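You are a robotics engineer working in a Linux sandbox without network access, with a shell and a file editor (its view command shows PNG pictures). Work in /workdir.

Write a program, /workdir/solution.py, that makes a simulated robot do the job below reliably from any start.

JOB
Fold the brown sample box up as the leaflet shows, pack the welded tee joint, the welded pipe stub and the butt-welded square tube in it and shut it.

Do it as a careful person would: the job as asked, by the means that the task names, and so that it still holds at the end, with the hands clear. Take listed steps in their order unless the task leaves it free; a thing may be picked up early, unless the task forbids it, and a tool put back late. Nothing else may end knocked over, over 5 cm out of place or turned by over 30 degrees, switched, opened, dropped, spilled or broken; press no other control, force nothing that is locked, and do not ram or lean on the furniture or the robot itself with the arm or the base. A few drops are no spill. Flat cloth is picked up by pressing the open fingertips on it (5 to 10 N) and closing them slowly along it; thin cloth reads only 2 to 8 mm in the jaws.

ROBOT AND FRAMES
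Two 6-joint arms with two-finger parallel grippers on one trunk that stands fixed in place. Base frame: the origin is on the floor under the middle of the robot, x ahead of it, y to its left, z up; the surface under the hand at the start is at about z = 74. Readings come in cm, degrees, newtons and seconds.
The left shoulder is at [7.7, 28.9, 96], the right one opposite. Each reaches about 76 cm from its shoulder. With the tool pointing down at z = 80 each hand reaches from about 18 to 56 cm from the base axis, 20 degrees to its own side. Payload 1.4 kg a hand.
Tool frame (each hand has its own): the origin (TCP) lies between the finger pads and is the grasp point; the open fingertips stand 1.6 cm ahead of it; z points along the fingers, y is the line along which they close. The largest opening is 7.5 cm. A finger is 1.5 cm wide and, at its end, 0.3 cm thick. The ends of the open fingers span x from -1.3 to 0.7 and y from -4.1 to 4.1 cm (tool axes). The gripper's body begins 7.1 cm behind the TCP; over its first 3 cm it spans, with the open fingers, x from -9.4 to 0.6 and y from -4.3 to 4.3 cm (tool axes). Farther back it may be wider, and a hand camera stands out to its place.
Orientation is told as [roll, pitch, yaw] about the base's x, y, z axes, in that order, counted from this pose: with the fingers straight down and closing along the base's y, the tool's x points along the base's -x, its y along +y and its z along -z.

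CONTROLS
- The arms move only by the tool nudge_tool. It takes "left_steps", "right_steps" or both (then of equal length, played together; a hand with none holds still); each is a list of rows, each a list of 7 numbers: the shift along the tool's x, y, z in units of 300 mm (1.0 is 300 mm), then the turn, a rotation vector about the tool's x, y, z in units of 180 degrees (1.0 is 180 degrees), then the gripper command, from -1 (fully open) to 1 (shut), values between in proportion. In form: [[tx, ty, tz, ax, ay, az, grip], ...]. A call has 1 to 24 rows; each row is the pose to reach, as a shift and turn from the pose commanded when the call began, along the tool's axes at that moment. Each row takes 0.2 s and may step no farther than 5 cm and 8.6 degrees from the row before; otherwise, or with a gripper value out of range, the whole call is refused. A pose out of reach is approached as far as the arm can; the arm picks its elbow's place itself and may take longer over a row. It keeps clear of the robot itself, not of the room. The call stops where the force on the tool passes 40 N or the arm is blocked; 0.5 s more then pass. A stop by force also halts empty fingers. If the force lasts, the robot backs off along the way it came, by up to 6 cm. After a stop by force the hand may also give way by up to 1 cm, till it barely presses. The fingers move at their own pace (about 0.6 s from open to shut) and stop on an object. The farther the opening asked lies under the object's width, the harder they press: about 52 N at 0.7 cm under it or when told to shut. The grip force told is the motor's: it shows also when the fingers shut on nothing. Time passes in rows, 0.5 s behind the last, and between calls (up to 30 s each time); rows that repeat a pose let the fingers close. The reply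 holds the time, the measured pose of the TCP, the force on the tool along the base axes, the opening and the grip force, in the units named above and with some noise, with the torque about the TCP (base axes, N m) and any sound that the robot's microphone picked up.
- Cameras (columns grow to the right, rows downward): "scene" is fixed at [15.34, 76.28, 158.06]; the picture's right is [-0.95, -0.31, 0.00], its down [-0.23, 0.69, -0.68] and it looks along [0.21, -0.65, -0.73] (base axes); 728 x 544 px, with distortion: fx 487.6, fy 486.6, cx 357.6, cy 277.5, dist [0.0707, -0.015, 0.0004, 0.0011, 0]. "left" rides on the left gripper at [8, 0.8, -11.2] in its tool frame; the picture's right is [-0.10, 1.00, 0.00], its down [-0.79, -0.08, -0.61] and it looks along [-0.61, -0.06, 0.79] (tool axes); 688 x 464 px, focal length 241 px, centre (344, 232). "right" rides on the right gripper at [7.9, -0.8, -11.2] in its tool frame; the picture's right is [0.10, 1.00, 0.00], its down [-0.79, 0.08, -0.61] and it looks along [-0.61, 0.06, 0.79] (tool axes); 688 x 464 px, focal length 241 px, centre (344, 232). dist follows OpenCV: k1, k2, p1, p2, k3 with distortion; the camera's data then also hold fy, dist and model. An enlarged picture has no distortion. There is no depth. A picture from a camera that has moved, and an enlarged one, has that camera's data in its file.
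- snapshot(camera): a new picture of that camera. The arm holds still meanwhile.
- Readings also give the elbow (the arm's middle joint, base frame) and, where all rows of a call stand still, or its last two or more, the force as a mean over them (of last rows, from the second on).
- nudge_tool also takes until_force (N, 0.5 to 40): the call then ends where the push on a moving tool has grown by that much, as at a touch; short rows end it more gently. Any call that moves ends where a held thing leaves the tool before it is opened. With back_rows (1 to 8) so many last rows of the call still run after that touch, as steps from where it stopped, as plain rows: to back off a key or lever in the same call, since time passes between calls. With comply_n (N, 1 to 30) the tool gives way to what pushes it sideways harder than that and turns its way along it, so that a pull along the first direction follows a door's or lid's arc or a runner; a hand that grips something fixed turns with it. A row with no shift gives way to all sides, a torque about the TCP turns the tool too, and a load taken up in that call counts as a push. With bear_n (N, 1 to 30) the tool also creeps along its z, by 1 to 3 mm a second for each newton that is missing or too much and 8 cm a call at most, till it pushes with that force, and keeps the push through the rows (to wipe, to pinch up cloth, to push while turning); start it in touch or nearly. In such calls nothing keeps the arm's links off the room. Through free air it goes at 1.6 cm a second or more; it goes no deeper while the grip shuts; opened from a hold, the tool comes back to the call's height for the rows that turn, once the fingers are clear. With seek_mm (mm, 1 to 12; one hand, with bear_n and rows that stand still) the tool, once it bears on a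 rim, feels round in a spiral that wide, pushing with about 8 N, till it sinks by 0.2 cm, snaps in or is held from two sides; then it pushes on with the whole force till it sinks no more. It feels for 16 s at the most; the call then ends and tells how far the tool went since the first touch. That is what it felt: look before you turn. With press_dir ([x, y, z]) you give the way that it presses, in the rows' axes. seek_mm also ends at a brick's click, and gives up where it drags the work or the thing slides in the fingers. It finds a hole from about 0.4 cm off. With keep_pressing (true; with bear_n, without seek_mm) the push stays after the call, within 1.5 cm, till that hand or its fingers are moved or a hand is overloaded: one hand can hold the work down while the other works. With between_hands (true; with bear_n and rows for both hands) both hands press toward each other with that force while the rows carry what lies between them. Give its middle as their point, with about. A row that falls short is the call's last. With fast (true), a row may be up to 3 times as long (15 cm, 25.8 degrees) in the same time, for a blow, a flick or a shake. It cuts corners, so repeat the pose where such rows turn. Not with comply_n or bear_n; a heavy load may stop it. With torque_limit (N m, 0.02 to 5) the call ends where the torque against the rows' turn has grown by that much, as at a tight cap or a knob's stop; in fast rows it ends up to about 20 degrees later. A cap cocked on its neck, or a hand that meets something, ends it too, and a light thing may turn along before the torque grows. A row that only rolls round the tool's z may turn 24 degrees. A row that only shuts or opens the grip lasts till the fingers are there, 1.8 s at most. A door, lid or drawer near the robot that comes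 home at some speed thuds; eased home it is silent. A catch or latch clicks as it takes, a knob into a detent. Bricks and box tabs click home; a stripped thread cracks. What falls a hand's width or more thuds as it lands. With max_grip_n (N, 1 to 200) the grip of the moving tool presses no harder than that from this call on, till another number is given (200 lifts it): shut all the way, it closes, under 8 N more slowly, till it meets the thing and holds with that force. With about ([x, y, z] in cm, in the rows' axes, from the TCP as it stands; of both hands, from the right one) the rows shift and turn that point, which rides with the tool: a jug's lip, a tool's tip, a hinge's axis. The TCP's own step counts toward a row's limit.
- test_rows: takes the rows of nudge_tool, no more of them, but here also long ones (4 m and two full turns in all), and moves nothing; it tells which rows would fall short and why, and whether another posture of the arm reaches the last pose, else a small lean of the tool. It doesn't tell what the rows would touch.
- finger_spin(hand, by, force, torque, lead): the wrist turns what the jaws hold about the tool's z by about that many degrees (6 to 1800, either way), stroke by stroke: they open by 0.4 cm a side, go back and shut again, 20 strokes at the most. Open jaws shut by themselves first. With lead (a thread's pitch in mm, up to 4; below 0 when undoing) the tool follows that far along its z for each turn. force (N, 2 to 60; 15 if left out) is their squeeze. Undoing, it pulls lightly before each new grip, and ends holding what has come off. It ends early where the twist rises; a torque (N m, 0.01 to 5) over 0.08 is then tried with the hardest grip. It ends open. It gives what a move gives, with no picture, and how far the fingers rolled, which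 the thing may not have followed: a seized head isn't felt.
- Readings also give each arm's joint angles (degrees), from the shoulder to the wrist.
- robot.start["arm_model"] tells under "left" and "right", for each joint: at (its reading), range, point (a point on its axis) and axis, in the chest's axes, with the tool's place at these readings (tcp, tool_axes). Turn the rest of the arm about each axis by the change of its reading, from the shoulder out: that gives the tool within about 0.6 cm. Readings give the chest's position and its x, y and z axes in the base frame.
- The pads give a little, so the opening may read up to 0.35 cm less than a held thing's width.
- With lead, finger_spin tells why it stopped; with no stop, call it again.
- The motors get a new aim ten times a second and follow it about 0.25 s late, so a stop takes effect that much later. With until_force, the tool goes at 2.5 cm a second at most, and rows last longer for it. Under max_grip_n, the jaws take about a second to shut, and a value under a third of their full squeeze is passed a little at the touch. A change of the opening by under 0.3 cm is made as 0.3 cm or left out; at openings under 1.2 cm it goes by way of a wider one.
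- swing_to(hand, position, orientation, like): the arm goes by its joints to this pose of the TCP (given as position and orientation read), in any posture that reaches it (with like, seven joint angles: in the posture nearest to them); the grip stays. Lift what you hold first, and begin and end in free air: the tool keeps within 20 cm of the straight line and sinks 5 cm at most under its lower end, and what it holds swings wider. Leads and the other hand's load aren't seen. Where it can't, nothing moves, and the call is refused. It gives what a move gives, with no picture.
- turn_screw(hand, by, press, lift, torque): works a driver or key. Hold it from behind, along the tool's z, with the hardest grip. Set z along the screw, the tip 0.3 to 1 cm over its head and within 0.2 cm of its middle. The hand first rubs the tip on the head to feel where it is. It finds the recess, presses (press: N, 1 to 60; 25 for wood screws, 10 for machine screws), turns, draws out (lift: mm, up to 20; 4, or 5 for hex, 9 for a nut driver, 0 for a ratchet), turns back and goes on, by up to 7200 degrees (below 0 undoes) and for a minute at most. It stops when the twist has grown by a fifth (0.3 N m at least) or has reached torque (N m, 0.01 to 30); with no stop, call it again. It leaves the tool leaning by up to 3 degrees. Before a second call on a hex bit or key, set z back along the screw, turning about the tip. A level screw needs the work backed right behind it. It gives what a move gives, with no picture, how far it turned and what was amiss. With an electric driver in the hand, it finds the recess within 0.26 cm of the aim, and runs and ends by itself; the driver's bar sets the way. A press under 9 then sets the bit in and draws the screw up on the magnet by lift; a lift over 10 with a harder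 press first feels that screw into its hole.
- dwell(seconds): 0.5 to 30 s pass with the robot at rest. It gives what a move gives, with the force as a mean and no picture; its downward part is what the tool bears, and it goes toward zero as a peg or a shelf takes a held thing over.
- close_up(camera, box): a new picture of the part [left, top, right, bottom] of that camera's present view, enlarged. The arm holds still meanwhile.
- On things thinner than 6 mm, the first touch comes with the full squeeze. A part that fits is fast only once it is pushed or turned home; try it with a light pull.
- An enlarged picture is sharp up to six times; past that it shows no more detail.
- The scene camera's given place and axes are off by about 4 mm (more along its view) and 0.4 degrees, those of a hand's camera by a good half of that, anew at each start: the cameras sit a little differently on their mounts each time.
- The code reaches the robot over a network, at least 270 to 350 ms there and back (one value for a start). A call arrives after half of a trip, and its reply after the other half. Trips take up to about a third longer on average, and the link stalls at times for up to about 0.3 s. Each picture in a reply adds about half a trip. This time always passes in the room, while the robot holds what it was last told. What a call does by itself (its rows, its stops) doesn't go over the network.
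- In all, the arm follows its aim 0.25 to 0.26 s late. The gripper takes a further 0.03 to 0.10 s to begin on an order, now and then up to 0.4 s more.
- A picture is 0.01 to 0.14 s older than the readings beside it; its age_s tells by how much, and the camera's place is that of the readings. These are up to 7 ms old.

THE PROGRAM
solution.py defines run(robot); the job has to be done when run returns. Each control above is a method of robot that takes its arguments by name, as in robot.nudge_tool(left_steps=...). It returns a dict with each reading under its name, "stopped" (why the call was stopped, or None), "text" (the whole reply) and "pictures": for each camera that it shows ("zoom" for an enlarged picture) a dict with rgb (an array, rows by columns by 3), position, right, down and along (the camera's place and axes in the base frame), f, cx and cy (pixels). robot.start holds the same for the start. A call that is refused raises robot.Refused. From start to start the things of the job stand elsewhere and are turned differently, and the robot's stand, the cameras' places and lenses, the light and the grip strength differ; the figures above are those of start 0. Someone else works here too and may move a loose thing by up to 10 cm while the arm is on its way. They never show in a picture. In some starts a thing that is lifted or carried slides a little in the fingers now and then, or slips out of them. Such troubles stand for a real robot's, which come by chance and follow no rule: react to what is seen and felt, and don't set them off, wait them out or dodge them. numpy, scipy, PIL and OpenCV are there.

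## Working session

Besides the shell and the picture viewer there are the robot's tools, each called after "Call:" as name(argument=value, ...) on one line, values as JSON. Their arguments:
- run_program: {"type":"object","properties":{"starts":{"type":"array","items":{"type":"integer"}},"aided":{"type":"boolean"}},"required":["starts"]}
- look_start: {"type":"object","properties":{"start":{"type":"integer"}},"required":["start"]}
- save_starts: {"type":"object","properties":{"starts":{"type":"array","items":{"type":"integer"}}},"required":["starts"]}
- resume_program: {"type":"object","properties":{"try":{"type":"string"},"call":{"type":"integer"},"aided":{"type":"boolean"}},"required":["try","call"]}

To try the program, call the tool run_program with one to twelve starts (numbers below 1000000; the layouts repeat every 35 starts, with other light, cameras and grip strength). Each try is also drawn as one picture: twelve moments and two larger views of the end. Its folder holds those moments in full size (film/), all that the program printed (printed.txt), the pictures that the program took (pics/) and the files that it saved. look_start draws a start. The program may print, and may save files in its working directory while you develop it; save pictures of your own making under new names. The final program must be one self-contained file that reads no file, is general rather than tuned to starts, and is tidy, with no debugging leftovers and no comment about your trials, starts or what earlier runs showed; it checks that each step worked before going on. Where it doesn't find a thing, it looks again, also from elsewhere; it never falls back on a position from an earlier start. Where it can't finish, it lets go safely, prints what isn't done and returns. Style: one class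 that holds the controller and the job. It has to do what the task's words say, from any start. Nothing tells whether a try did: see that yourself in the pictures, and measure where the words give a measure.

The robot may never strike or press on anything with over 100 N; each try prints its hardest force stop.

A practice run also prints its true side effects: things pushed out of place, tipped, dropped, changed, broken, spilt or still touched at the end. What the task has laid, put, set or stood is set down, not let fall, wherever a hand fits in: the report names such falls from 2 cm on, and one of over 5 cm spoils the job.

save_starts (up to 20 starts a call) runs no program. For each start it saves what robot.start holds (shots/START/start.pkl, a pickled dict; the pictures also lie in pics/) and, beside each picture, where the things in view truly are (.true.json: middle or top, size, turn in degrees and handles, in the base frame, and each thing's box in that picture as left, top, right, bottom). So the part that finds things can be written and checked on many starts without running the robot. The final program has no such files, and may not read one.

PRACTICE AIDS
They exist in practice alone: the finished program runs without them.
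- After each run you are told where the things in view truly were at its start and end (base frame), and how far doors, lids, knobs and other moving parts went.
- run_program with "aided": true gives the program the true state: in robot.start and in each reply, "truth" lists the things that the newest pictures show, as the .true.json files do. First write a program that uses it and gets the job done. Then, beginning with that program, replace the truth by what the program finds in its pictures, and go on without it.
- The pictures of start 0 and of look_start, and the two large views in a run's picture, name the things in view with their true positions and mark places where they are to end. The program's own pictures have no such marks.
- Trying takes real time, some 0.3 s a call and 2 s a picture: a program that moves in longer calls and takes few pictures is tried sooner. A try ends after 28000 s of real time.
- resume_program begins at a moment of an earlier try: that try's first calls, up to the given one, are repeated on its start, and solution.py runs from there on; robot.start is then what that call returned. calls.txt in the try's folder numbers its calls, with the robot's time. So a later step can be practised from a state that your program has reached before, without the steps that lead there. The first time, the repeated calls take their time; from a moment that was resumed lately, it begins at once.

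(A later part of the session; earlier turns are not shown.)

```bash
cd /workdir && cat src/c_see.py
```

```text
    # ------------------------------------------------------------------ model of the box

    @staticmethod
    def border(name):
        """Corners, sides and outward normals of a panel's outline."""
        corners = np.array(PANELS[name][3], float)
        sides = np.roll(corners, -1, 0) - corners
        normals = sides[:, ::-1] * [1, -1] / np.linalg.norm(sides, axis=1)[:, None]
        return corners, sides, normals * np.sign(((corners - corners.mean(0)) * normals).sum())

    def within(self, panel, uv):
        corners, _, normals = self.borders[panel]
        return (uv @ normals.T < (corners * normals).sum(1)).all(-1)

    @staticmethod
    def hangs_on(name, ancestor):
        while name not in (None, ancestor):
            name = PANELS[name][0]
        return name is not None

    def edge_samples(self):
        """Rows (panel, u, v, outward u, outward v, is a crease) along all cut edges and creases."""
        samples = []
        for i, name in enumerate(NAMES):
            children = [j for j, other in enumerate(NAMES) if PANELS[other][0] == name]
            for corner, side, normal in zip(*self.borders[i]):
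                n = max(1, int(np.linalg.norm(side) / .6))
                for uv in corner + side * ((np.arange(n) + .5) / n)[:, None]:
                    if any(self.within(j, uv + .15 * normal) for j in children):
                        continue
                    if name == 'inner wall' and normal[1] < -.9 and 3.9 < abs(uv[0]) < 7.3:
                        uv = uv + .25 * normal
                    samples.append((i, *uv, *normal, normal @ PANELS[name][2] < -.999))
        samples += [(0, s * u, -8 - .2 * t, 0, t, 0)
                    for s in (-1, 1) for t in (-1, 1) for u in np.linspace(4.2, 7, 5)]
        return np.array(samples)

    def frames(self, state=None):
        """For each panel, the rotation and shift from the flat blank to the base frame."""
        state = self.state if state is None else state
        x, y, yaw = state[BOX]
        turns, shifts = [rot(Z, yaw)], [vec(x, y, TABLE + CARD / 2)]
        for name in NAMES[1:]:
            parent, crease, (du, dv), _ = PANELS[name]
            R, t = turns[NAMES.index(parent)], shifts[NAMES.index(parent)]
            fold, crease = rot((dv, -du, 0), state[CREASE[name]]), vec(*crease, 0)
            turns.append(R @ fold)
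            shifts.append(R @ (crease - fold @ crease) + t)
        return np.array(turns), np.array(shifts)

    def on(self, name, u, v, w=0.):
        """Base-frame place of the blank's point (u, v), w over the panel's middle plane."""
        turns, shifts = self.frames()
        return turns[NAMES.index(name)] @ vec(u, v, w) + shifts[NAMES.index(name)]

    def corners(self, state=None):
        return np.vstack([corners @ R[:, :2].T + t
                          for (corners, _, _), R, t in zip(self.borders, *self.frames(state))])

    def rim(self):
        """Points along all edges of the box."""
        return self.placed(self.frames(), self.edges[::3], 200 * Z)[0]

    def angle(self, name):
        return self.state[CREASE[name]]

    def expect(self, index, spread, value=None):
        """Forget what was known of some states, after the hands have moved them."""
        index = np.atleast_1d(index)
        self.covariance[index, :] = self.covariance[:, index] = 0
        self.covariance[index, index] = np.square(spread)
        if value is not None:
            self.state[index] = value

    def moved(self, by, creases=None):
        """The box may have slid so far, and these creases stand at about (angle, spread)."""
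        self.covariance[BOX, BOX] += np.square([by, by, 3 * by])
        for name, (angle, spread) in (creases or {}).items():
            self.expect(CREASE[name], spread, angle)

    def crossings(self, frames, eye, points):
        """For each panel, how far along eye -> point (1 at the point) the ray meets it."""
        found = np.full((len(NAMES), len(points)), np.inf)
        for i, (R, t) in enumerate(zip(*frames)):
            start, along = (eye - t) @ R, (points - eye) @ R
            s = -start[2] / np.where(abs(along[:, 2]) < 1e-9, 1e-9, along[:, 2])
            met = (s > 0) & self.within(i, start[:2] + along[:, :2] * s[:, None])
            found[i, met] = s[met]
        return found

    # ------------------------------------------------------------------ cameras

    @staticmethod
    def camera_axes(picture):
        return np.stack([picture['right'], picture['down'], picture['along']], 1)

    def camera(self, view, state=None):
        """The view with its camera's true place; 'twists' tells how each state moves that."""
        state = self.state if state is None else state
        name, twists = view['name'], np.zeros((STATES, 6))
        if name == 'scene':
            eye = view['position'] + state[SCENE[:3]]
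            axes = rot(state[SCENE[3:]]) @ self.camera_axes(view)
            twists[SCENE] = self.free_twists(np.eye(3), eye)
        else:
            offset, mount = self.mount[name]
            R = Rotation.from_matrix(self.camera_axes(view) @ mount.T).as_matrix()
            p, R, joints, places = self.truly(name, view['position'] - R @ offset, R, state)
            errors = state[ARM[name]]
            eye, axes = p + R @ (offset + errors[9:12]), R @ rot(errors[12:]) @ mount
            twists[ARM[name]] = np.vstack([self.twist(joints, places), np.eye(3, 6),
                                           self.free_twists(R.T, eye)])
            view = {**view, 'tool': (p, R)}
        return {**view, 'eye': eye, 'axes': axes, 'twists': twists}

    @staticmethod
    def twist(axis, through):
        """Velocity at the origin and spin of a turn by one degree."""
        return np.radians(np.concatenate([np.cross(through, axis), axis], -1))

    def free_twists(self, axes, centre):
        return np.vstack([np.c_[axes, np.zeros((3, 3))], self.twist(axes, centre)])

    @staticmethod
    def project(cam, points):
        local = (points - cam['eye']) @ cam['axes']
        x, y = local[..., 0] / local[..., 2], local[..., 1] / local[..., 2]
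        if 'dist' in cam:
            k1, k2, p1, p2, k3 = cam['dist']
            r2 = x * x + y * y
            gain = 1 + r2 * (k1 + r2 * (k2 + r2 * k3))
            x, y = (x * gain + 2 * p1 * x * y + p2 * (r2 + 2 * x * x),
                    y * gain + 2 * p2 * x * y + p1 * (r2 + 2 * y * y))
        return np.stack([cam['f'] * x + cam['cx'], cam.get('fy', cam['f']) * y + cam['cy']], -1)

    @staticmethod
    def rays(cam, pixels):
        xy = (pixels - vec(cam['cx'], cam['cy'])) / vec(cam['f'], cam.get('fy', cam['f']))
        if 'dist' in cam:
            xy = cv2.undistortPoints(xy.reshape(-1, 1, 2), np.eye(3),
                                     vec(*cam['dist'])).reshape(xy.shape)
        return xy @ cam['axes'][:, :2].T + cam['axes'][:, 2]

    def ground(self, cam, pixels, z=TABLE):
        rays = self.rays(cam, pixels)
        return cam['eye'] + rays * (z - cam['eye'][2]) / np.minimum(rays[..., 2:], -1e-3)

    @staticmethod
    def sample(image, pixels):
        return map_coordinates(image, [pixels[..., 1] - .5, pixels[..., 0] - .5],
                               order=1, mode='nearest')

    def clear_of_arms(self, cam):
        """Mask of the pixels that the robot's arms do not hide."""
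        mask = np.ones(cam['rgb'].shape[:2], np.uint8)
        for hand in HANDS:
            balls = self.body(hand, *self.reading(hand), self.width(hand))
            local = (balls[:, :3] - cam['eye']) @ cam['axes']
            ahead = local[:, 2] > np.maximum(2 * balls[:, 3], .5 * np.linalg.norm(local, axis=1))
            radii = cam['f'] * balls[ahead, 3] / local[ahead, 2]
            for pixel, radius in zip(self.project(cam, balls[ahead, :3]), radii):
                cv2.circle(mask, (int(pixel[0]), int(pixel[1])), int(radius), 0, -1)
        return mask

    def view(self, name, picture):
        """A picture with 'light' (log of red) and 'tone' (0 on card, -1 on the blue bench)."""
        view = {**picture, 'name': name, 'position': np.array(picture['position'])}
        view['clear'] = self.clear_of_arms(self.camera(view))
        rgb = cv2.GaussianBlur(picture['rgb'].astype(np.float32), (0, 0), .7) + 4
        warmth = cv2.GaussianBlur(np.log(rgb[..., 0] / rgb[..., 2]), (0, 0), .8)
        pixels = np.stack(np.meshgrid(np.arange(2., rgb.shape[1], 4),
                                      np.arange(2., rgb.shape[0], 4)), -1)
        spots = self.ground(self.camera(view), pixels)
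        bench = ((abs(spots[..., 0] - 45) < 30) & (abs(spots[..., 1] - 15) < 55)
                 & (rgb[2::4, 2::4].mean(2) > 55) & (view['clear'][2::4, 2::4] > 0))
        counts = np.histogram(warmth[2::4, 2::4][bench], 200, (-.7, 1.3))[0]
        counts = gaussian_filter(counts.astype(float), 3) + 1
        pairs = counts[94:164] * gaussian_filter(counts, 4)[30:100]
        card = .245 + np.argmax(pairs) / 100
        return {**view, 'light': np.log(rgb[..., 0]), 'tone': (warmth - card) / .64}

    def snapshot(self, name):
        return self.view(name, self.call('snapshot', camera=name)['pictures'][name])

    def close_up(self, points, margin=15):
        """The scene camera's enlarged picture of what lies round these points."""
        pixels = self.project(self.camera(self.scene), points)
        size = self.scene['rgb'].shape[1::-1]
        box = np.clip([pixels.min(0) - margin, pixels.max(0) + margin], 0, size)
        reply = self.call('close_up', camera='scene', box=box.astype(int).ravel().tolist())
        return self.view('scene', reply['pictures']['zoom'])

    # ------------------------------------------------------------------ fitting the model

    def placed(self, frames, edges, eye):
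        """Edge samples as the eye sees them: points, outward and face normals.

        A crease shows only where it is the rim of both its panels; elsewhere its normal is zero.
        """
        panels, creases = edges[:, 0].astype(int), edges[:, 5:] > 0
        turns, shifts = (part[panels] for part in frames)
        points = np.einsum('nij,nj->ni', turns[:, :, :2], edges[:, 1:3]) + shifts
        outward = np.einsum('nij,nj->ni', turns[:, :, :2], edges[:, 3:5])
        faces = turns[:, :, 2] * np.sign(((eye - points) * turns[:, :, 2]).sum(1))[:, None]
        along = np.cross(faces, outward)
        rim = np.cross(along, eye - points)
        rim /= np.linalg.norm(rim, axis=1)[:, None]
        parents = np.einsum('nij,nj->ni', frames[0][PARENTS[panels], :, :2], edges[:, 3:5])
        shows = (rim * parents).sum(1)[:, None] < -.03
        return (points + np.where(creases, rim, faces) * CARD / 2, np.where(creases, rim * shows, outward),
                np.where(creases, np.cross(rim, along), faces))

    def visible_edges(self, cam, frames, edges):
        """The samples in sight: rows, pixels, image normals, edge widths, and if card is behind."""
        points, outward, faces = self.placed(frames, edges, cam['eye'])
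        depth = (points - cam['eye']) @ cam['axes'][:, 2]
        ahead = (depth > 4) & outward.any(1)
        edges, points, outward, faces, depth = (a[ahead] for a in (edges, points, outward, faces, depth))
        pixels = self.project(cam, points)
        along = self.project(cam, points + .1 * np.cross(faces, outward)) - pixels
        normals = along[:, ::-1] * [1, -1] / np.linalg.norm(along, axis=1)[:, None]
        out = 10 * ((self.project(cam, points + .1 * outward) - pixels) * normals).sum(1)
        normals *= np.sign(out)[:, None]
        nearer = self.crossings(frames, cam['eye'], points - .1 * outward)
        panels = edges[:, 0].astype(int)
        nearer[[panels, np.where(edges[:, 5], PARENTS[panels], panels)], np.arange(len(edges))] = np.inf
        keep = ((pixels > 4).all(1) & (pixels < vec(*cam['light'].shape[::-1]) - 4).all(1)
                & (abs(out) > 1.2) & ~(nearer < 1 - .1 / depth).any(0)
                & (self.sample(cam['clear'], pixels) > 0))
        edges, pixels, normals = edges[keep], pixels[keep], normals[keep]
        thick = np.maximum(3, CARD * cam['f'] / depth[keep]) + 1
        if not len(edges):
            return edges, pixels, normals, thick, np.zeros(0, bool)
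        beyond = cam['eye'] + self.rays(cam, pixels + normals * (thick[:, None] + 1))
        return edges, pixels, normals, thick, np.isfinite(self.crossings(frames, cam['eye'], beyond)).any(0)

    def evidence(self, cam, pixels, normals, thick, on_card, offsets, sure):
        """How much the picture looks like a cut edge at these offsets along the normals."""
        def line(image, shift):
            reach = offsets + np.reshape(shift, (-1, 1))
            return self.sample(cam[image], pixels[:, None] + normals[:, None] * reach[..., None])

        drop = line('light', -.75) - line('light', .75)
        card, beyond = line('tone', -3) > -.3, line('tone', thick)
        bright = line('light', thick) - line('light', -3) > -.55
        free = card & ((beyond < -.75) | (sure & bright & (beyond < -.3)))
        outline = free * (np.maximum(drop, 0) + .3 * (line('tone', -1) - line('tone', 1)))
        overlap = (card & (beyond > -.3) & sure) * np.maximum(drop, -.6 * drop)
        return np.where(on_card[:, None], overlap, outline)

    def slopes(self, cam, frames, edges, points, normals):
        """How the samples move along their image normals with each state and with the camera."""
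        local = (points - cam['eye']) @ cam['axes']
        pull = np.c_[normals, -(normals * local[:, :2]).sum(1) / local[:, 2]]
        pull = cam['f'] / local[:, 2:] * pull @ cam['axes'].T
        wrench = np.c_[pull, np.cross(points, pull)]
        turns, shifts = frames
        slopes = -wrench @ cam['twists'].T
        slopes[:, BOX] = wrench @ self.free_twists(np.eye(3), shifts[0])[[0, 1, 5]].T
        hinges = np.array([self.twist(R @ vec(dv, -du, 0), R @ vec(*crease, 0) + t)
                           for R, t, (_, crease, (du, dv), _) in zip(turns, shifts, PANELS.values())])
        slopes[:, BOX[-1] + 1:] = wrench @ hinges[1:].T * self.carried_by[edges[:, 0].astype(int)]
        return np.c_[slopes, -wrench @ self.free_twists(np.eye(3), cam['eye']).T]

    def fit(self, view, state, covariance, samples):
        """Pull the model's edges onto the picture's. Returns state, covariance, matches, tries."""
        shake = np.square([.05, .05, .05, .15, .15, .15]) * (.1 if view['name'] == 'scene' else 1)
        prior = np.diag(np.r_[np.zeros(STATES), shake])
        prior[:STATES, :STATES] = covariance
        stiffness, known = np.linalg.inv(prior), prior
        mean = guess = np.r_[state, np.zeros(6)]

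        def model():
            cam = self.camera(view, guess)
            cam.update(eye=cam['eye'] + guess[-6:-3], axes=rot(guess[-3:]) @ cam['axes'])
            return cam, self.frames(guess)

        for doubt in (1, .5, .25, .1, .03, .01, 0, 0):
            cam, frames = model()
            edges, pixels, normals, thick, on_card = self.visible_edges(cam, frames, samples)
            if len(edges) < 6:
                return state, covariance, 0, 0
            J = self.slopes(cam, frames, edges, self.placed(frames, edges, cam['eye'])[0], normals)
            reach = np.minimum(2 + 2.5 * np.sqrt((J @ (known + doubt ** 2 * prior) * J).sum(1)), 45)
            offsets = reach[:, None] * np.linspace(-1, 1, int(np.clip(3 * reach.max(), 11, 91)))
            score = self.evidence(cam, pixels, normals, thick, on_card, offsets, reach[:, None] < 8)
            near = np.minimum(score, .3 + .2 * score) * (1 - .5 * (offsets / reach[:, None]) ** 2)
            found = offsets[np.arange(len(edges)), np.argmax(near, 1)]
            offsets = found[:, None] + np.linspace(-1, 1, 9)
            score = self.evidence(cam, pixels, normals, thick, on_card, offsets, reach[:, None] < 8)
            peak = np.maximum(score - .8 * score.max(1)[:, None], 1e-9)
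            targets = pixels + normals * ((offsets * peak).sum(1) / peak.sum(1))[:, None]
            trust = (score.max(1) > .05) * np.clip(score.max(1) / .2, 0, 1) * np.where(on_card, .5, 1)
            for narrowing in (2, 4, 6):
                points = self.placed(frames, edges, cam['eye'])[0]
                miss = ((self.project(cam, points) - targets) * normals).sum(1)
                J = self.slopes(cam, frames, edges, points, normals)
                scale = np.maximum(.8, reach / narrowing)
                weight = trust / (1 + (miss / scale) ** 2) ** 2 / (2 * scale) ** 2
                known = np.linalg.inv(stiffness + J.T @ (J * weight[:, None]))
                guess = guess - known @ (J.T @ (weight * miss) + stiffness @ (guess - mean))
                cam, frames = model()
        matches = int(((trust > 0) & (abs(miss) < 1.3)).sum())
        return guess[:STATES], known[:STATES, :STATES], matches, np.where(on_card, .4, 1).sum()

    def outline(self, cam, frames, shrink=1):
        """Mask of the pixels that the model's card covers."""
        mask = np.zeros(cam['light'][::shrink, ::shrink].shape, np.uint8)
        for (corners, _, _), R, t in zip(self.borders, *frames):
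            ring = corners @ R[:, :2].T + t
            ring = (ring[:, None] + (np.roll(ring, -1, 0) - ring)[:, None]
                    * np.arange(0, 1, .1)[:, None]).reshape(-1, 3)
            ring = ring[(ring - cam['eye']) @ cam['axes'][:, 2] > 2]
            if len(ring) > 2:
                pixels = (self.project(cam, ring) - .5) / shrink
                cv2.fillPoly(mask, [np.round(16 * pixels).astype(np.int32)], 1, shift=4)
        return mask

    def agreement(self, cam, frames):
        """The share of the bands just inside and outside the outline that look as they should."""
        mask = self.outline(cam, frames)
        inner = cv2.erode(mask, np.ones((5, 5))) - cv2.erode(mask, np.ones((13, 13)))
        outer = cv2.dilate(mask, np.ones((17, 17))) - cv2.dilate(mask, np.ones((9, 9)))
        card = (cam['tone'] > -.2) & (cam['light'] > 4.3) & (cam['clear'] > 0)
        bench = (cam['tone'] < -.8) & (cam['clear'] > 0)
        right = card[inner > 0].sum() + bench[outer > 0].sum()
        return right / (1 + right + bench[inner > 0].sum() + card[outer > 0].sum())
```

```bash
cd /workdir && cat src/d_find.py src/d_room.py src/e_fold.py
```

```text
    # ------------------------------------------------------------------ looking

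    def find_fingertips(self, view):
        """Correct the hand camera's mount by where the fingertips show in its picture."""
        hand = view['name']
        depth = np.linspace(.15, 2, 8)
        ridge = np.c_[.45 + 0 * depth, .3 + .23 * depth, 1.6 - depth]
        end = np.c_[np.linspace(.3, -.8, 8), np.zeros(8), np.full(8, 1.6)]
        cap = np.c_[np.full(4, .5), np.linspace(.05, .25, 4), np.full(4, 1.55)]
        shifts = np.stack(np.meshgrid(*[np.arange(-13, 13.1, .5)] * 2), -1).reshape(-1, 2)
        for side in (-1, 1):
            cam = self.camera(view)
            p, R = cam['tool']
            lines = [p + (line + Y * self.width(hand) / 2) * [1, side, 1] @ R.T
                     for line in (ridge, end, cap)]
            lines = [self.project(cam, line) for line in lines]
            middle = np.vstack(lines[:2]).mean(0)
            normals = [unit((line[-1] - line[0])[::-1] * [1, -1]) for line in lines]
            normals = np.vstack([[n * np.sign(n @ (line.mean(0) - middle))] * len(line)
                                 for n, line in zip(normals, lines)])
            pixels = np.vstack(lines) + shifts[:, None]
            contrast = (self.sample(cam['light'], pixels + normals)
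                        - self.sample(cam['light'], pixels - normals))
            best = np.argmax(np.minimum(contrast, .3 + .3 * contrast).sum(1))
            if np.percentile(contrast[best], 20) < .12:
                continue
            tips = np.tile(p + R @ vec(.5, side * self.width(hand) / 2, 1.6), (2, 1))
            slopes = self.slopes(cam, self.frames(), np.zeros((2, 6)), tips, np.eye(2))
            J = np.zeros((2, STATES))
            J[:, ARM[hand][9:]] = slopes[:, ARM[hand][9:]]
            gain = self.covariance @ J.T @ np.linalg.inv(J @ self.covariance @ J.T + .5 * np.eye(2))
            self.state = self.state + gain @ shifts[best]
            self.covariance = self.covariance - gain @ J @ self.covariance

    def top_view(self, cam, image, z=TABLE):
        """The image laid on the bench, one pixel to a cm, with PLAN_CORNER at index (0, 0)."""
        x, y = np.meshgrid(*map(np.arange, PLAN_SIZE), indexing='ij')
        points = np.stack([x, y, 0 * x], -1) + vec(*PLAN_CORNER, z)
        local = (points - cam['eye']) @ cam['axes']
        pixels = self.project(cam, points)
        seen = ((local[..., 2] > .5 * np.linalg.norm(local, axis=-1)) & (pixels > 0).all(-1)
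                & (pixels < image.shape[::-1]).all(-1))
        return seen * self.sample(image, np.nan_to_num(pixels))

    def silhouette(self, cam, yaw):
        """The bench that the box would hide from a camera, as a plan centred on the box."""
        state, eye, shape = self.state.copy(), cam['eye'], np.zeros((81, 81), np.uint8)
        state[BOX[2]] = yaw
        for (corners, _, _), R, t in zip(self.borders, *self.frames(state)):
            ring = corners @ R[:, :2].T + t
            ring = eye + (ring - eye) * (eye[2] - TABLE) / np.maximum(eye[2] - ring[:, 2:], 4)
            cv2.fillPoly(shape, [np.int32(16 * (ring[:, 1::-1] - state[BOX][1::-1] + 40))], 1, shift=4)
        return np.float32(1.5 * shape - .5 * cv2.dilate(shape, np.ones((7, 7))))

    def search(self, views, turn):
        """Try the box's shape at every place on the bench, turned by up to `turn` either way."""
        cams, votes = [self.camera(view) for view in views], []
        for cam in cams:
            card = (abs(cam['tone']) < .15) & (cam['light'] > 4.4)
            plan = self.top_view(cam, (card - 2. * (cam['tone'] < -.8)) * cam['clear'])
            votes.append(cv2.copyMakeBorder(np.float32(plan), *[40] * 4, cv2.BORDER_CONSTANT))
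        best = (-np.inf,)
        for yaw in self.state[BOX[2]] + np.arange(-turn, turn, 3):
            scores = sum(cv2.matchTemplate(plan, self.silhouette(cam, yaw), cv2.TM_CCORR)
                         for cam, plan in zip(cams, votes))
            _, score, _, (j, i) = cv2.minMaxLoc(scores)
            best = max(best, (score, i + PLAN_CORNER[0], j + PLAN_CORNER[1], yaw))
        self.expect(BOX, [1.5, 1.5, 4], best[1:])

    def absorb(self, view, samples):
        """Fit the model to a picture, and keep the result if the picture bears it out."""
        state, covariance, matches, tries = self.fit(view, self.state, self.covariance, samples)
        good = matches >= max(6, .5 * tries)
        if good:
            self.state, self.covariance = state, covariance
        return matches * good

    def find_blank(self, views):
        self.search(views, 180)
        return sum(self.absorb(view, self.edges) > 40 for view in views) >= 2

    def support(self, cams, state, samples):
        """How well the pictures show these edges where the state puts them."""
        frames, total = self.frames(state), 0.
        for cam in cams:
            _, pixels, normals, thick, on_card = self.visible_edges(cam, frames, samples)
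            if len(pixels):
                score = self.evidence(cam, pixels, normals, thick, on_card, np.arange(-2, 2.1, .5)[None], True)
                total += (np.minimum(score.max(1) / .2, 1) - np.where(on_card, .25, .4)).sum()
        return total

    def scan(self, cams, spreads, samples):
        """Try some creases at all the angles that they may have. Returns the best, and how well they show."""
        expected, spread = vec(*map(self.angle, spreads)), vec(*spreads.values())
        grid = np.stack(np.meshgrid(*[np.arange(max(-6, a - 3 * s), min(150, a + 3 * s), 1 + len(spreads))
                                      for a, s in zip(expected, spread)]), -1)
        scores = np.apply_along_axis(
            lambda angles: self.support(cams, self.bent(dict(zip(spreads, angles))), samples), -1, grid)
        scores = gaussian_filter(scores, .7) - 1.5 * (((grid - expected) / spread) ** 2).sum(-1)
        return grid[np.unravel_index(scores.argmax(), scores.shape)], scores.max()

    def track(self, views):
        """Bring the model up to date: first the box's place, then each crease that has moved."""
        spread = {name: np.sqrt(self.covariance[i, i]) for name, i in CREASE.items()}
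        doubtful = [name for name in CREASE if spread[name] > 3.5]

        def carried(names):
            return self.carried_by[self.edges[:, 0].astype(int)][:, np.isin(NAMES[1:], names)].any(1)

        renewed = carried(doubtful)
        matches = [self.absorb(view, self.edges[~renewed]) for view in views]
        cams = [self.camera(view) for view in views]
        for name in CREASE:
            group = {other: spread[other] for other in doubtful if name in (other, PANELS[other][0])}
            group = group if name in group and len(group) < 3 else {name: spread[name]} if name in group else {}
            doubtful = [other for other in doubtful if other not in group]
            own = carried([name]) & ~carried(doubtful)
            suspect = (self.angle(name) > 10 and .05 < spread[name] <= 3.5 and sum(matches) > 50
                       and self.support(cams, self.state, self.edges[own]) < 0)
            if group or suspect:
                angles, shown = self.scan(cams, group or {name: 12}, self.edges[own])
                if group or shown > 5:
                    self.expect([CREASE[other] for other in group or [name]], 3, angles)
                    renewed |= own
        return [count + self.absorb(view, self.edges[renewed]) for count, view in zip(matches, views)]

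    def look(self, hand):
        """See where the box and its flaps are, and where the hand is beside them."""
        self.covariance[ARM[hand][:9], ARM[hand][:9]] += np.square([.05] * 3 + [.2] * 3 + [.08] * 3)
        views = [self.close_up(self.corners()), self.snapshot(hand)]
        before = self.state.copy(), self.covariance.copy()
        if sum(self.track(views)) < 50:
            self.state, self.covariance = before
            views = [self.snapshot('scene'), views[1]]
            self.search(views, 45)
            if sum(self.track(views)) < 50:
                raise Trouble('the box is not seen')


    def approach(self, hand, goal, width):
        """Travel to a command near the box and look again before touching it."""
        self.travel(hand, goal, width)
        before = self.state[BOX]
        self.look(hand)
        if np.linalg.norm((self.state[BOX] - before) * [1, 1, .3]) > 3:
            raise Trouble('the box is not where it was')

    # ------------------------------------------------------------------ the bench and the samples

    def sample_mask(self, cam, kind, pose, window):
        """The pixels of a window of the picture that a sample at (x, y, yaw) covers."""
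        rows, columns = window
        mask = np.zeros((rows.stop - rows.start, columns.stop - columns.start), np.uint8)
        for piece in SAMPLES[kind]:
            pixels = self.project(cam, piece @ rot(Z, pose[2]).T + vec(*pose[:2], TABLE))
            hull = cv2.convexHull(np.int32(16 * (pixels - [columns.start + .5, rows.start + .5])))
            cv2.fillConvexPoly(mask, hull, 1, shift=4)
        return mask > 0

    def fit_sample(self, cam, steel, window, centre):
        """The sample whose outline best covers the steel in a window of the picture."""
        seen = cam['clear'][window] > 0

        def overlap(kind, pose):
            mask = self.sample_mask(cam, kind, pose, window)
            common = steel[mask].sum()
            return common / ((mask & seen).sum() + steel.sum() - common)

        found = []
        for kind in SAMPLES:
            pose = max((vec(*centre, yaw) for yaw in range(0, 180, 15)), key=lambda pose: overlap(kind, pose))
            for size in (.8, .8, .4, .4, .4, .2, .2, .1):
                for step in np.diag([size, size, 12 * size]):
                    pose = max((pose, pose - step, pose + step), key=lambda pose: overlap(kind, pose))
            found.append(SimpleNamespace(kind=kind, centre=pose[:2], yaw=pose[2], match=overlap(kind, pose)))
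        return max(found, key=lambda part: part.match)

    def find_samples(self, view):
        """The samples in a picture: grey patches of the right shape on the blue bench or on card."""
        cam = self.camera(view)
        tone, light = cam['tone'], cam['light']
        bench = np.float32(tone < -.85)
        level = gaussian_filter(light * bench, 25) / (gaussian_filter(bench, 25) + 1e-6)
        on_card = self.outline(cam, self.frames()) > 0
        steel = np.where(on_card, -tone / .4, (tone + .9 + .45 * np.clip(light - level, -.7, .3)) / .35)
        steel = np.clip(steel, 0, 1) * (tone < -.15) * cam['clear']
        patches = cv2.morphologyEx(np.uint8(steel > .55), cv2.MORPH_OPEN, np.ones((4, 4)))
        _, labels, boxes, middles = cv2.connectedComponentsWithStats(
            cv2.morphologyEx(patches, cv2.MORPH_CLOSE, np.ones((3, 3))))
        parts = []
        for label, ((left, top, width, height, area), middle) in enumerate(zip(boxes, middles)):
            x, y, _ = centre = self.ground(cam, middle + .5, TABLE + 1.1)
            scale = cam['f'] / ((centre - cam['eye']) @ cam['axes'][:, 2])
            if not (10 < area / scale ** 2 < 65 and scale > 5 and self.bench_edge < x < 78 and self.bench_end < y < 55):
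                continue
            pad = int(1.5 * scale)
            window = (slice(max(top - pad, 0), min(top + height + pad, len(labels))),
                      slice(max(left - pad, 0), min(left + width + pad, labels.shape[1])))
            near = cv2.dilate(np.uint8(labels[window] == label), np.ones((5, 5))) > 0
            around = (bench[window] > 0) | (steel[window] < .3) & (on_card[window] | (tone[window] < -.5))
            if around[~near].mean() > .5 and cam['clear'][window][near].mean() > .92:
                parts.append(self.fit_sample(cam, steel[window] * near, window, centre[:2]))
        return [part for part in parts if part.match > .7]

    def map_bench(self, views):
        """Find the bench's near edge and right end, and how far each spot is from what stands on it."""
        free, seen = np.zeros((2, *PLAN_SIZE), bool)
        for cam in map(self.camera, views):
            blue = (cam['tone'] < -.72) & (cam['light'] < np.median(cam['light'][cam['tone'] < -.85]) + .7)
            card = cv2.dilate(self.outline(cam, self.frames()), np.ones((9, 9))) > 0
            free |= self.top_view(cam, np.float32(blue & (cam['clear'] > 0) | card)) > .5
            seen |= self.top_view(cam, np.float32(cam['clear'])) > .5
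        x, y = np.meshgrid(*(corner + np.arange(size) for corner, size in zip(PLAN_CORNER, PLAN_SIZE)), indexing='ij')
        _, labels, boxes, _ = cv2.connectedComponentsWithStats(
            cv2.morphologyEx(np.uint8(free), cv2.MORPH_OPEN, np.ones((3, 3))))
        bench = labels == 1 + boxes[1:, 4].argmax()
        self.bench_edge = np.percentile([x[bench[:, j], j].min() for j in np.flatnonzero(bench.sum(0) > 8)], 25)
        self.bench_end = np.percentile([y[i, bench[i]].min() for i in np.flatnonzero(bench.sum(1) > 8)], 20)
        taken = seen & ~free & (x > self.bench_edge + 25) & (y > self.bench_end + 5)
        taken = cv2.morphologyEx(np.uint8(taken), cv2.MORPH_OPEN, np.ones((3, 3)))
        _, labels, boxes, _ = cv2.connectedComponentsWithStats(taken)
        taken = (taken > 0) & (boxes[labels, 4] > 60) | (x == x.max())
        self.room = distance_transform_edt(~taken) - distance_transform_edt(taken)

    # ------------------------------------------------------------------ folding one flap

    def flap(self, name, offset, camera):
        """A flap seen from a place along its crease; the hand's camera is on side `camera`."""
        parent, (u, v), (du, dv), _ = PANELS[name]
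        turns, shifts = self.frames()
        R, t = turns[NAMES.index(parent)], shifts[NAMES.index(parent)]
        out, up = R @ vec(du, dv, 0), R[:, 2]
        back = camera * np.cross(out, up)

        def way(angle):
            return out * cos(angle) + up * sin(angle)

        def axes(angle, lean=0):
            return tool_axes(-way(angle) * cos(lean) - back * sin(lean), back)

        def pad(width):
            """End of the outer pad (width > 0) or the inner one (width < 0)."""
            return TIP + Y * np.sign(axes(90)[:, 1] @ out) * width / 2 - .3 * X

        return SimpleNamespace(name=name, hinge=R @ vec(u, v, 0) + t + offset * back, out=out, up=up,
                               length=FLAPS.get(name, [0])[0], back=back, way=way, axes=axes, pad=pad)

    def touch_down(self, hand, point, R, at, push, load_at=None):
        """Come down gently on a surface and bear on it."""
        self.move({hand: [self.aim(hand, point - .4 * Z, R, at)]}, step=.5, hold=1)
        load_at = at if load_at is None else load_at
        landed = self.point(hand, load_at)
        self.move({hand: [self.aim(hand, landed, R, load_at, -push * Z)]}, step=1, hold=1)

    def straddle(self, hand, flap, angle, inset, push):
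        """Bear on the card `inset` behind a crease, with the other finger beyond the flap's edge."""
        outside = flap.length * cos(angle) + .65
        width, R = min(OPEN, outside + inset), flap.axes(86)
        start = flap.hinge + outside * flap.out - CARD / 2 * Z
        above = self.aim(hand, start + (1.5 + flap.length * sin(angle)) * Z, R, flap.pad(width))
        near = self.aim(hand, start + 1.3 * Z, R, flap.pad(width))
        self.move({hand: [(*above, width), above, near]}, step=1.5, hold=1)
        self.settle(hand, near)
        self.touch_down(hand, start, R, flap.pad(width), push, flap.pad(-width * .6))
        return width, self.point(hand, flap.pad(-width))

    def break_crease(self, hand, flap, angle, inset, roll=34, push=22):
        """Bend a low flap up: one finger bears down behind the crease, the other lifts the edge."""
        width, pivot = self.straddle(hand, flap, angle, inset, push)
        reach, force = flap.length * cos(angle), -Z * push - 5 * flap.out
        self.move({hand: [(*self.aim(hand, pivot + .2 * w * flap.out, flap.axes(86), flap.pad(-.6 * w), force), w)
                          for w in (width, reach - .1)]}, hold=5, max_grip_n=12.5)
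        width = self.width(hand)
        self.note('closed', hand)
        pivot = self.point(hand, flap.pad(-width))
        way = [(*self.aim(hand, pivot, flap.axes(90 + a), flap.pad(-width + a / 130),
                          force * np.interp(a, [14, 40], [1, .7])), reach - .5)
               for a in np.linspace(-4, roll, 8)]
        way.append(self.aim(hand, pivot, flap.axes(90 + roll), flap.pad(-width), force / 2))
        self.move({hand: way}, turn=8)
        self.note('rolled', hand)
        pivot, width = self.point(hand, flap.pad(-self.width(hand))), min(OPEN, width + 1)
        self.move({hand: [(*self.aim(hand, pivot, flap.axes(90 + roll / 2), flap.pad(-width), -2 * Z), width),
                          self.aim(hand, pivot + 6 * Z, flap.axes(90), flap.pad(-width))]}, max_grip_n=200)

    def grab(self, hand, flap, angle, push=18):
        """Shut the jaws on a half-raised flap, which stands it up. Returns how deep it is held."""
        width, pivot = self.straddle(hand, flap, angle, .6, push)
        R, along, across = flap.axes(87), flap.way(87), flap.way(-3)

        def edge(a):
            return flap.hinge + flap.length * flap.way(a) + CARD / 2 * flap.way(a - 90)

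        lap = edge(angle)[2] - TABLE
        contact = min(CARD + lap * np.tan(np.radians(87 - angle)), flap.length)
        flex = pivot - (edge(angle) - lap * along + across * (.65 - width))
        way = [(*self.command[hand], width)]
        for w in np.r_[steps(width - .65, contact, .4), steps(contact, .6, .3), 0]:
            a = max(angle, 87 - atan2(max(w - CARD, 0), lap))
            share = np.interp(a, [30, 65], [1, .3])
            pad = edge(a) - lap * along - across * w + share * flex
            way.append((*self.aim(hand, pad, R, flap.pad(-w), -Z * push * share), w))
        self.move({hand: way}, hold=3, max_grip_n=200)
        self.note('grabbed', hand, lap)
        return lap

    def swing(self, hand, flap, lap, angles):
        """Turn a flap that is held `lap` deep about its crease."""
        self.move({hand: [self.aim(hand, flap.hinge + (flap.length - lap) * flap.way(a),
                                   flap.axes(a), flap.pad(0), -3 * Z) for a in angles]}, turn=5, hold=1)

    def press_over(self, hand, flap, angle, wait, goal=170, roll=30, push=20):
        """Over-fold a raised flap: one finger holds the card down, the other closes over the flap."""
        width, pivot = self.straddle(hand, flap, angle, flap.length + .4, push)
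        shut = (width - flap.length * cos(angle) - .65) * sin(goal) / sin(goal - roll) + .1
        way = [(-3, width)] + [(a, width - a / roll) for a in steps(0, roll, 4)]
        way += [(roll, w) for w in steps(width - 1, shut, .4)] + [(roll, shut)] * 3
        way = [(*self.aim(hand, pivot, flap.axes(90 + a), flap.pad(-w + a / 130),
                          -push * Z - flap.out * np.interp(w, [shut, 3, 5], [2, 4, 1])), w) for a, w in way]
        self.move({hand: way}, turn=4, max_grip_n=25)
        self.call('dwell', seconds=wait)
        self.note('over', hand)
        self.move({hand: [(*self.aim(hand, pivot + rise * Z, flap.axes(90 + a), flap.pad(-w), -force * Z), w)
                          for a, w, rise, force in ((roll, width - 1.5, 0, push * .6), (0, width - 1, 0, 2),
                                                    (0, width - 1, flap.length + 2, 0))]},
                  step=1.5, max_grip_n=200)

    def let_go(self, hand, width=3., back=5.):
        self.set_jaws(hand, width, hold=2)
        p, R = self.tool(hand)
        self.move({hand: [self.aim(hand, p - back * R[:, 2], R, 0 * TIP)]})

    # ------------------------------------------------------------------ holding the work down

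    def hold_down(self, hand, spot, R, push, width=0):
        """Bear down with the fingertips at `spot` (u, v, height over the base), and stay there."""
        at = TIP + X * (.3 if R[2, 0] < 0 else -.9)
        self.approach(hand, self.aim(hand, self.on('base', *spot[:2], 7), R, at), width)
        point = self.on('base', *spot)
        self.move({hand: [self.aim(hand, point + 1.5 * Z, R, at)]}, step=1.5, hold=1)
        self.touch_down(hand, point, R, at, push)

    def lift_off(self, hand, up=6):
        p, R = self.tool(hand)
        self.move({hand: [self.aim(hand, p, R, 0 * TIP), self.aim(hand, p + up * Z, R, 0 * TIP)]}, step=2)

    # ------------------------------------------------------------------ pinching and turning

    def bent(self, angles):
        """The state with some creases at other angles."""
        state = self.state.copy()
        state[[CREASE[name] for name in angles]] = list(angles.values())
        return state

    @staticmethod
    def grip(name, uv, out, camera, lean=0):
        """A pinch on a panel at uv, from direction `out`, given in the blank's own axes."""
        out = vec(*out, 0)
        back = camera * np.cross(out, Z)
        return NAMES.index(name), vec(*uv, 0), tool_axes(-out * cos(lean) - back * sin(lean), back)

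    def edge_grip(self, place, lap, lean=0):
        """The pinch on a flap's edge, `lap` deep."""
        name, offset, camera = place
        _, crease, out, _ = PANELS[name]
        spot = vec(*crease) + (FLAPS[name][0] - lap) * vec(*out) + offset * camera * vec(out[1], -out[0])
        return self.grip(name, spot, out, camera, lean)

    def slope(self, place):
        """How steeply a flap's edge stands over its crease."""
        flap = self.flap(*place)
        rise = self.gripped(self.edge_grip(place, 0))[0] - flap.hinge
        return atan2(rise[2], np.sign(rise @ flap.out) * np.linalg.norm(rise[:2]))

    def holds_card(self, hand):
        return .12 < self.width(hand) < .9

    def gripped(self, grip, state=None):
        """Place of the fingertips and tool axes for a pinch."""
        panel, spot, axes = grip
        turns, shifts = self.frames(state)
        return turns[panel] @ spot + shifts[panel], turns[panel] @ axes

    def pinch(self, hand, grip, angles, width=4.):
        """Come down over a standing panel and shut the fingers, bringing creases to `angles`."""
        def ends():
            return self.gripped(grip)[0], *self.gripped(grip, self.bent(angles))

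        here, there, R = ends()
        self.approach(hand, self.aim(hand, here - 5.5 * R[:, 2], R, PAD), width)
        here, there, R = ends()
        self.move({hand: [self.aim(hand, here - back * R[:, 2], R, PAD) for back in (3.5, 0)]}, step=1.5, hold=1)
        self.move({hand: [(*self.aim(hand, here + (there - here) * t, R, PAD), width * (1 - t))
                          for t in steps(0, 1, .2)]}, hold=3)
        self.note('pinched', hand)
        if not self.holds_card(hand):
            raise Trouble(f'the {NAMES[grip[0]]} was missed')

    def carry(self, hand, grip, states, push=1.5):
        """Take the box through these states by a pinched panel, bearing down on the bench."""
        self.move({hand: [self.aim(hand, *self.gripped(grip, state), PAD, -push * Z)
                          for state in states]}, turn=6, hold=1)
```

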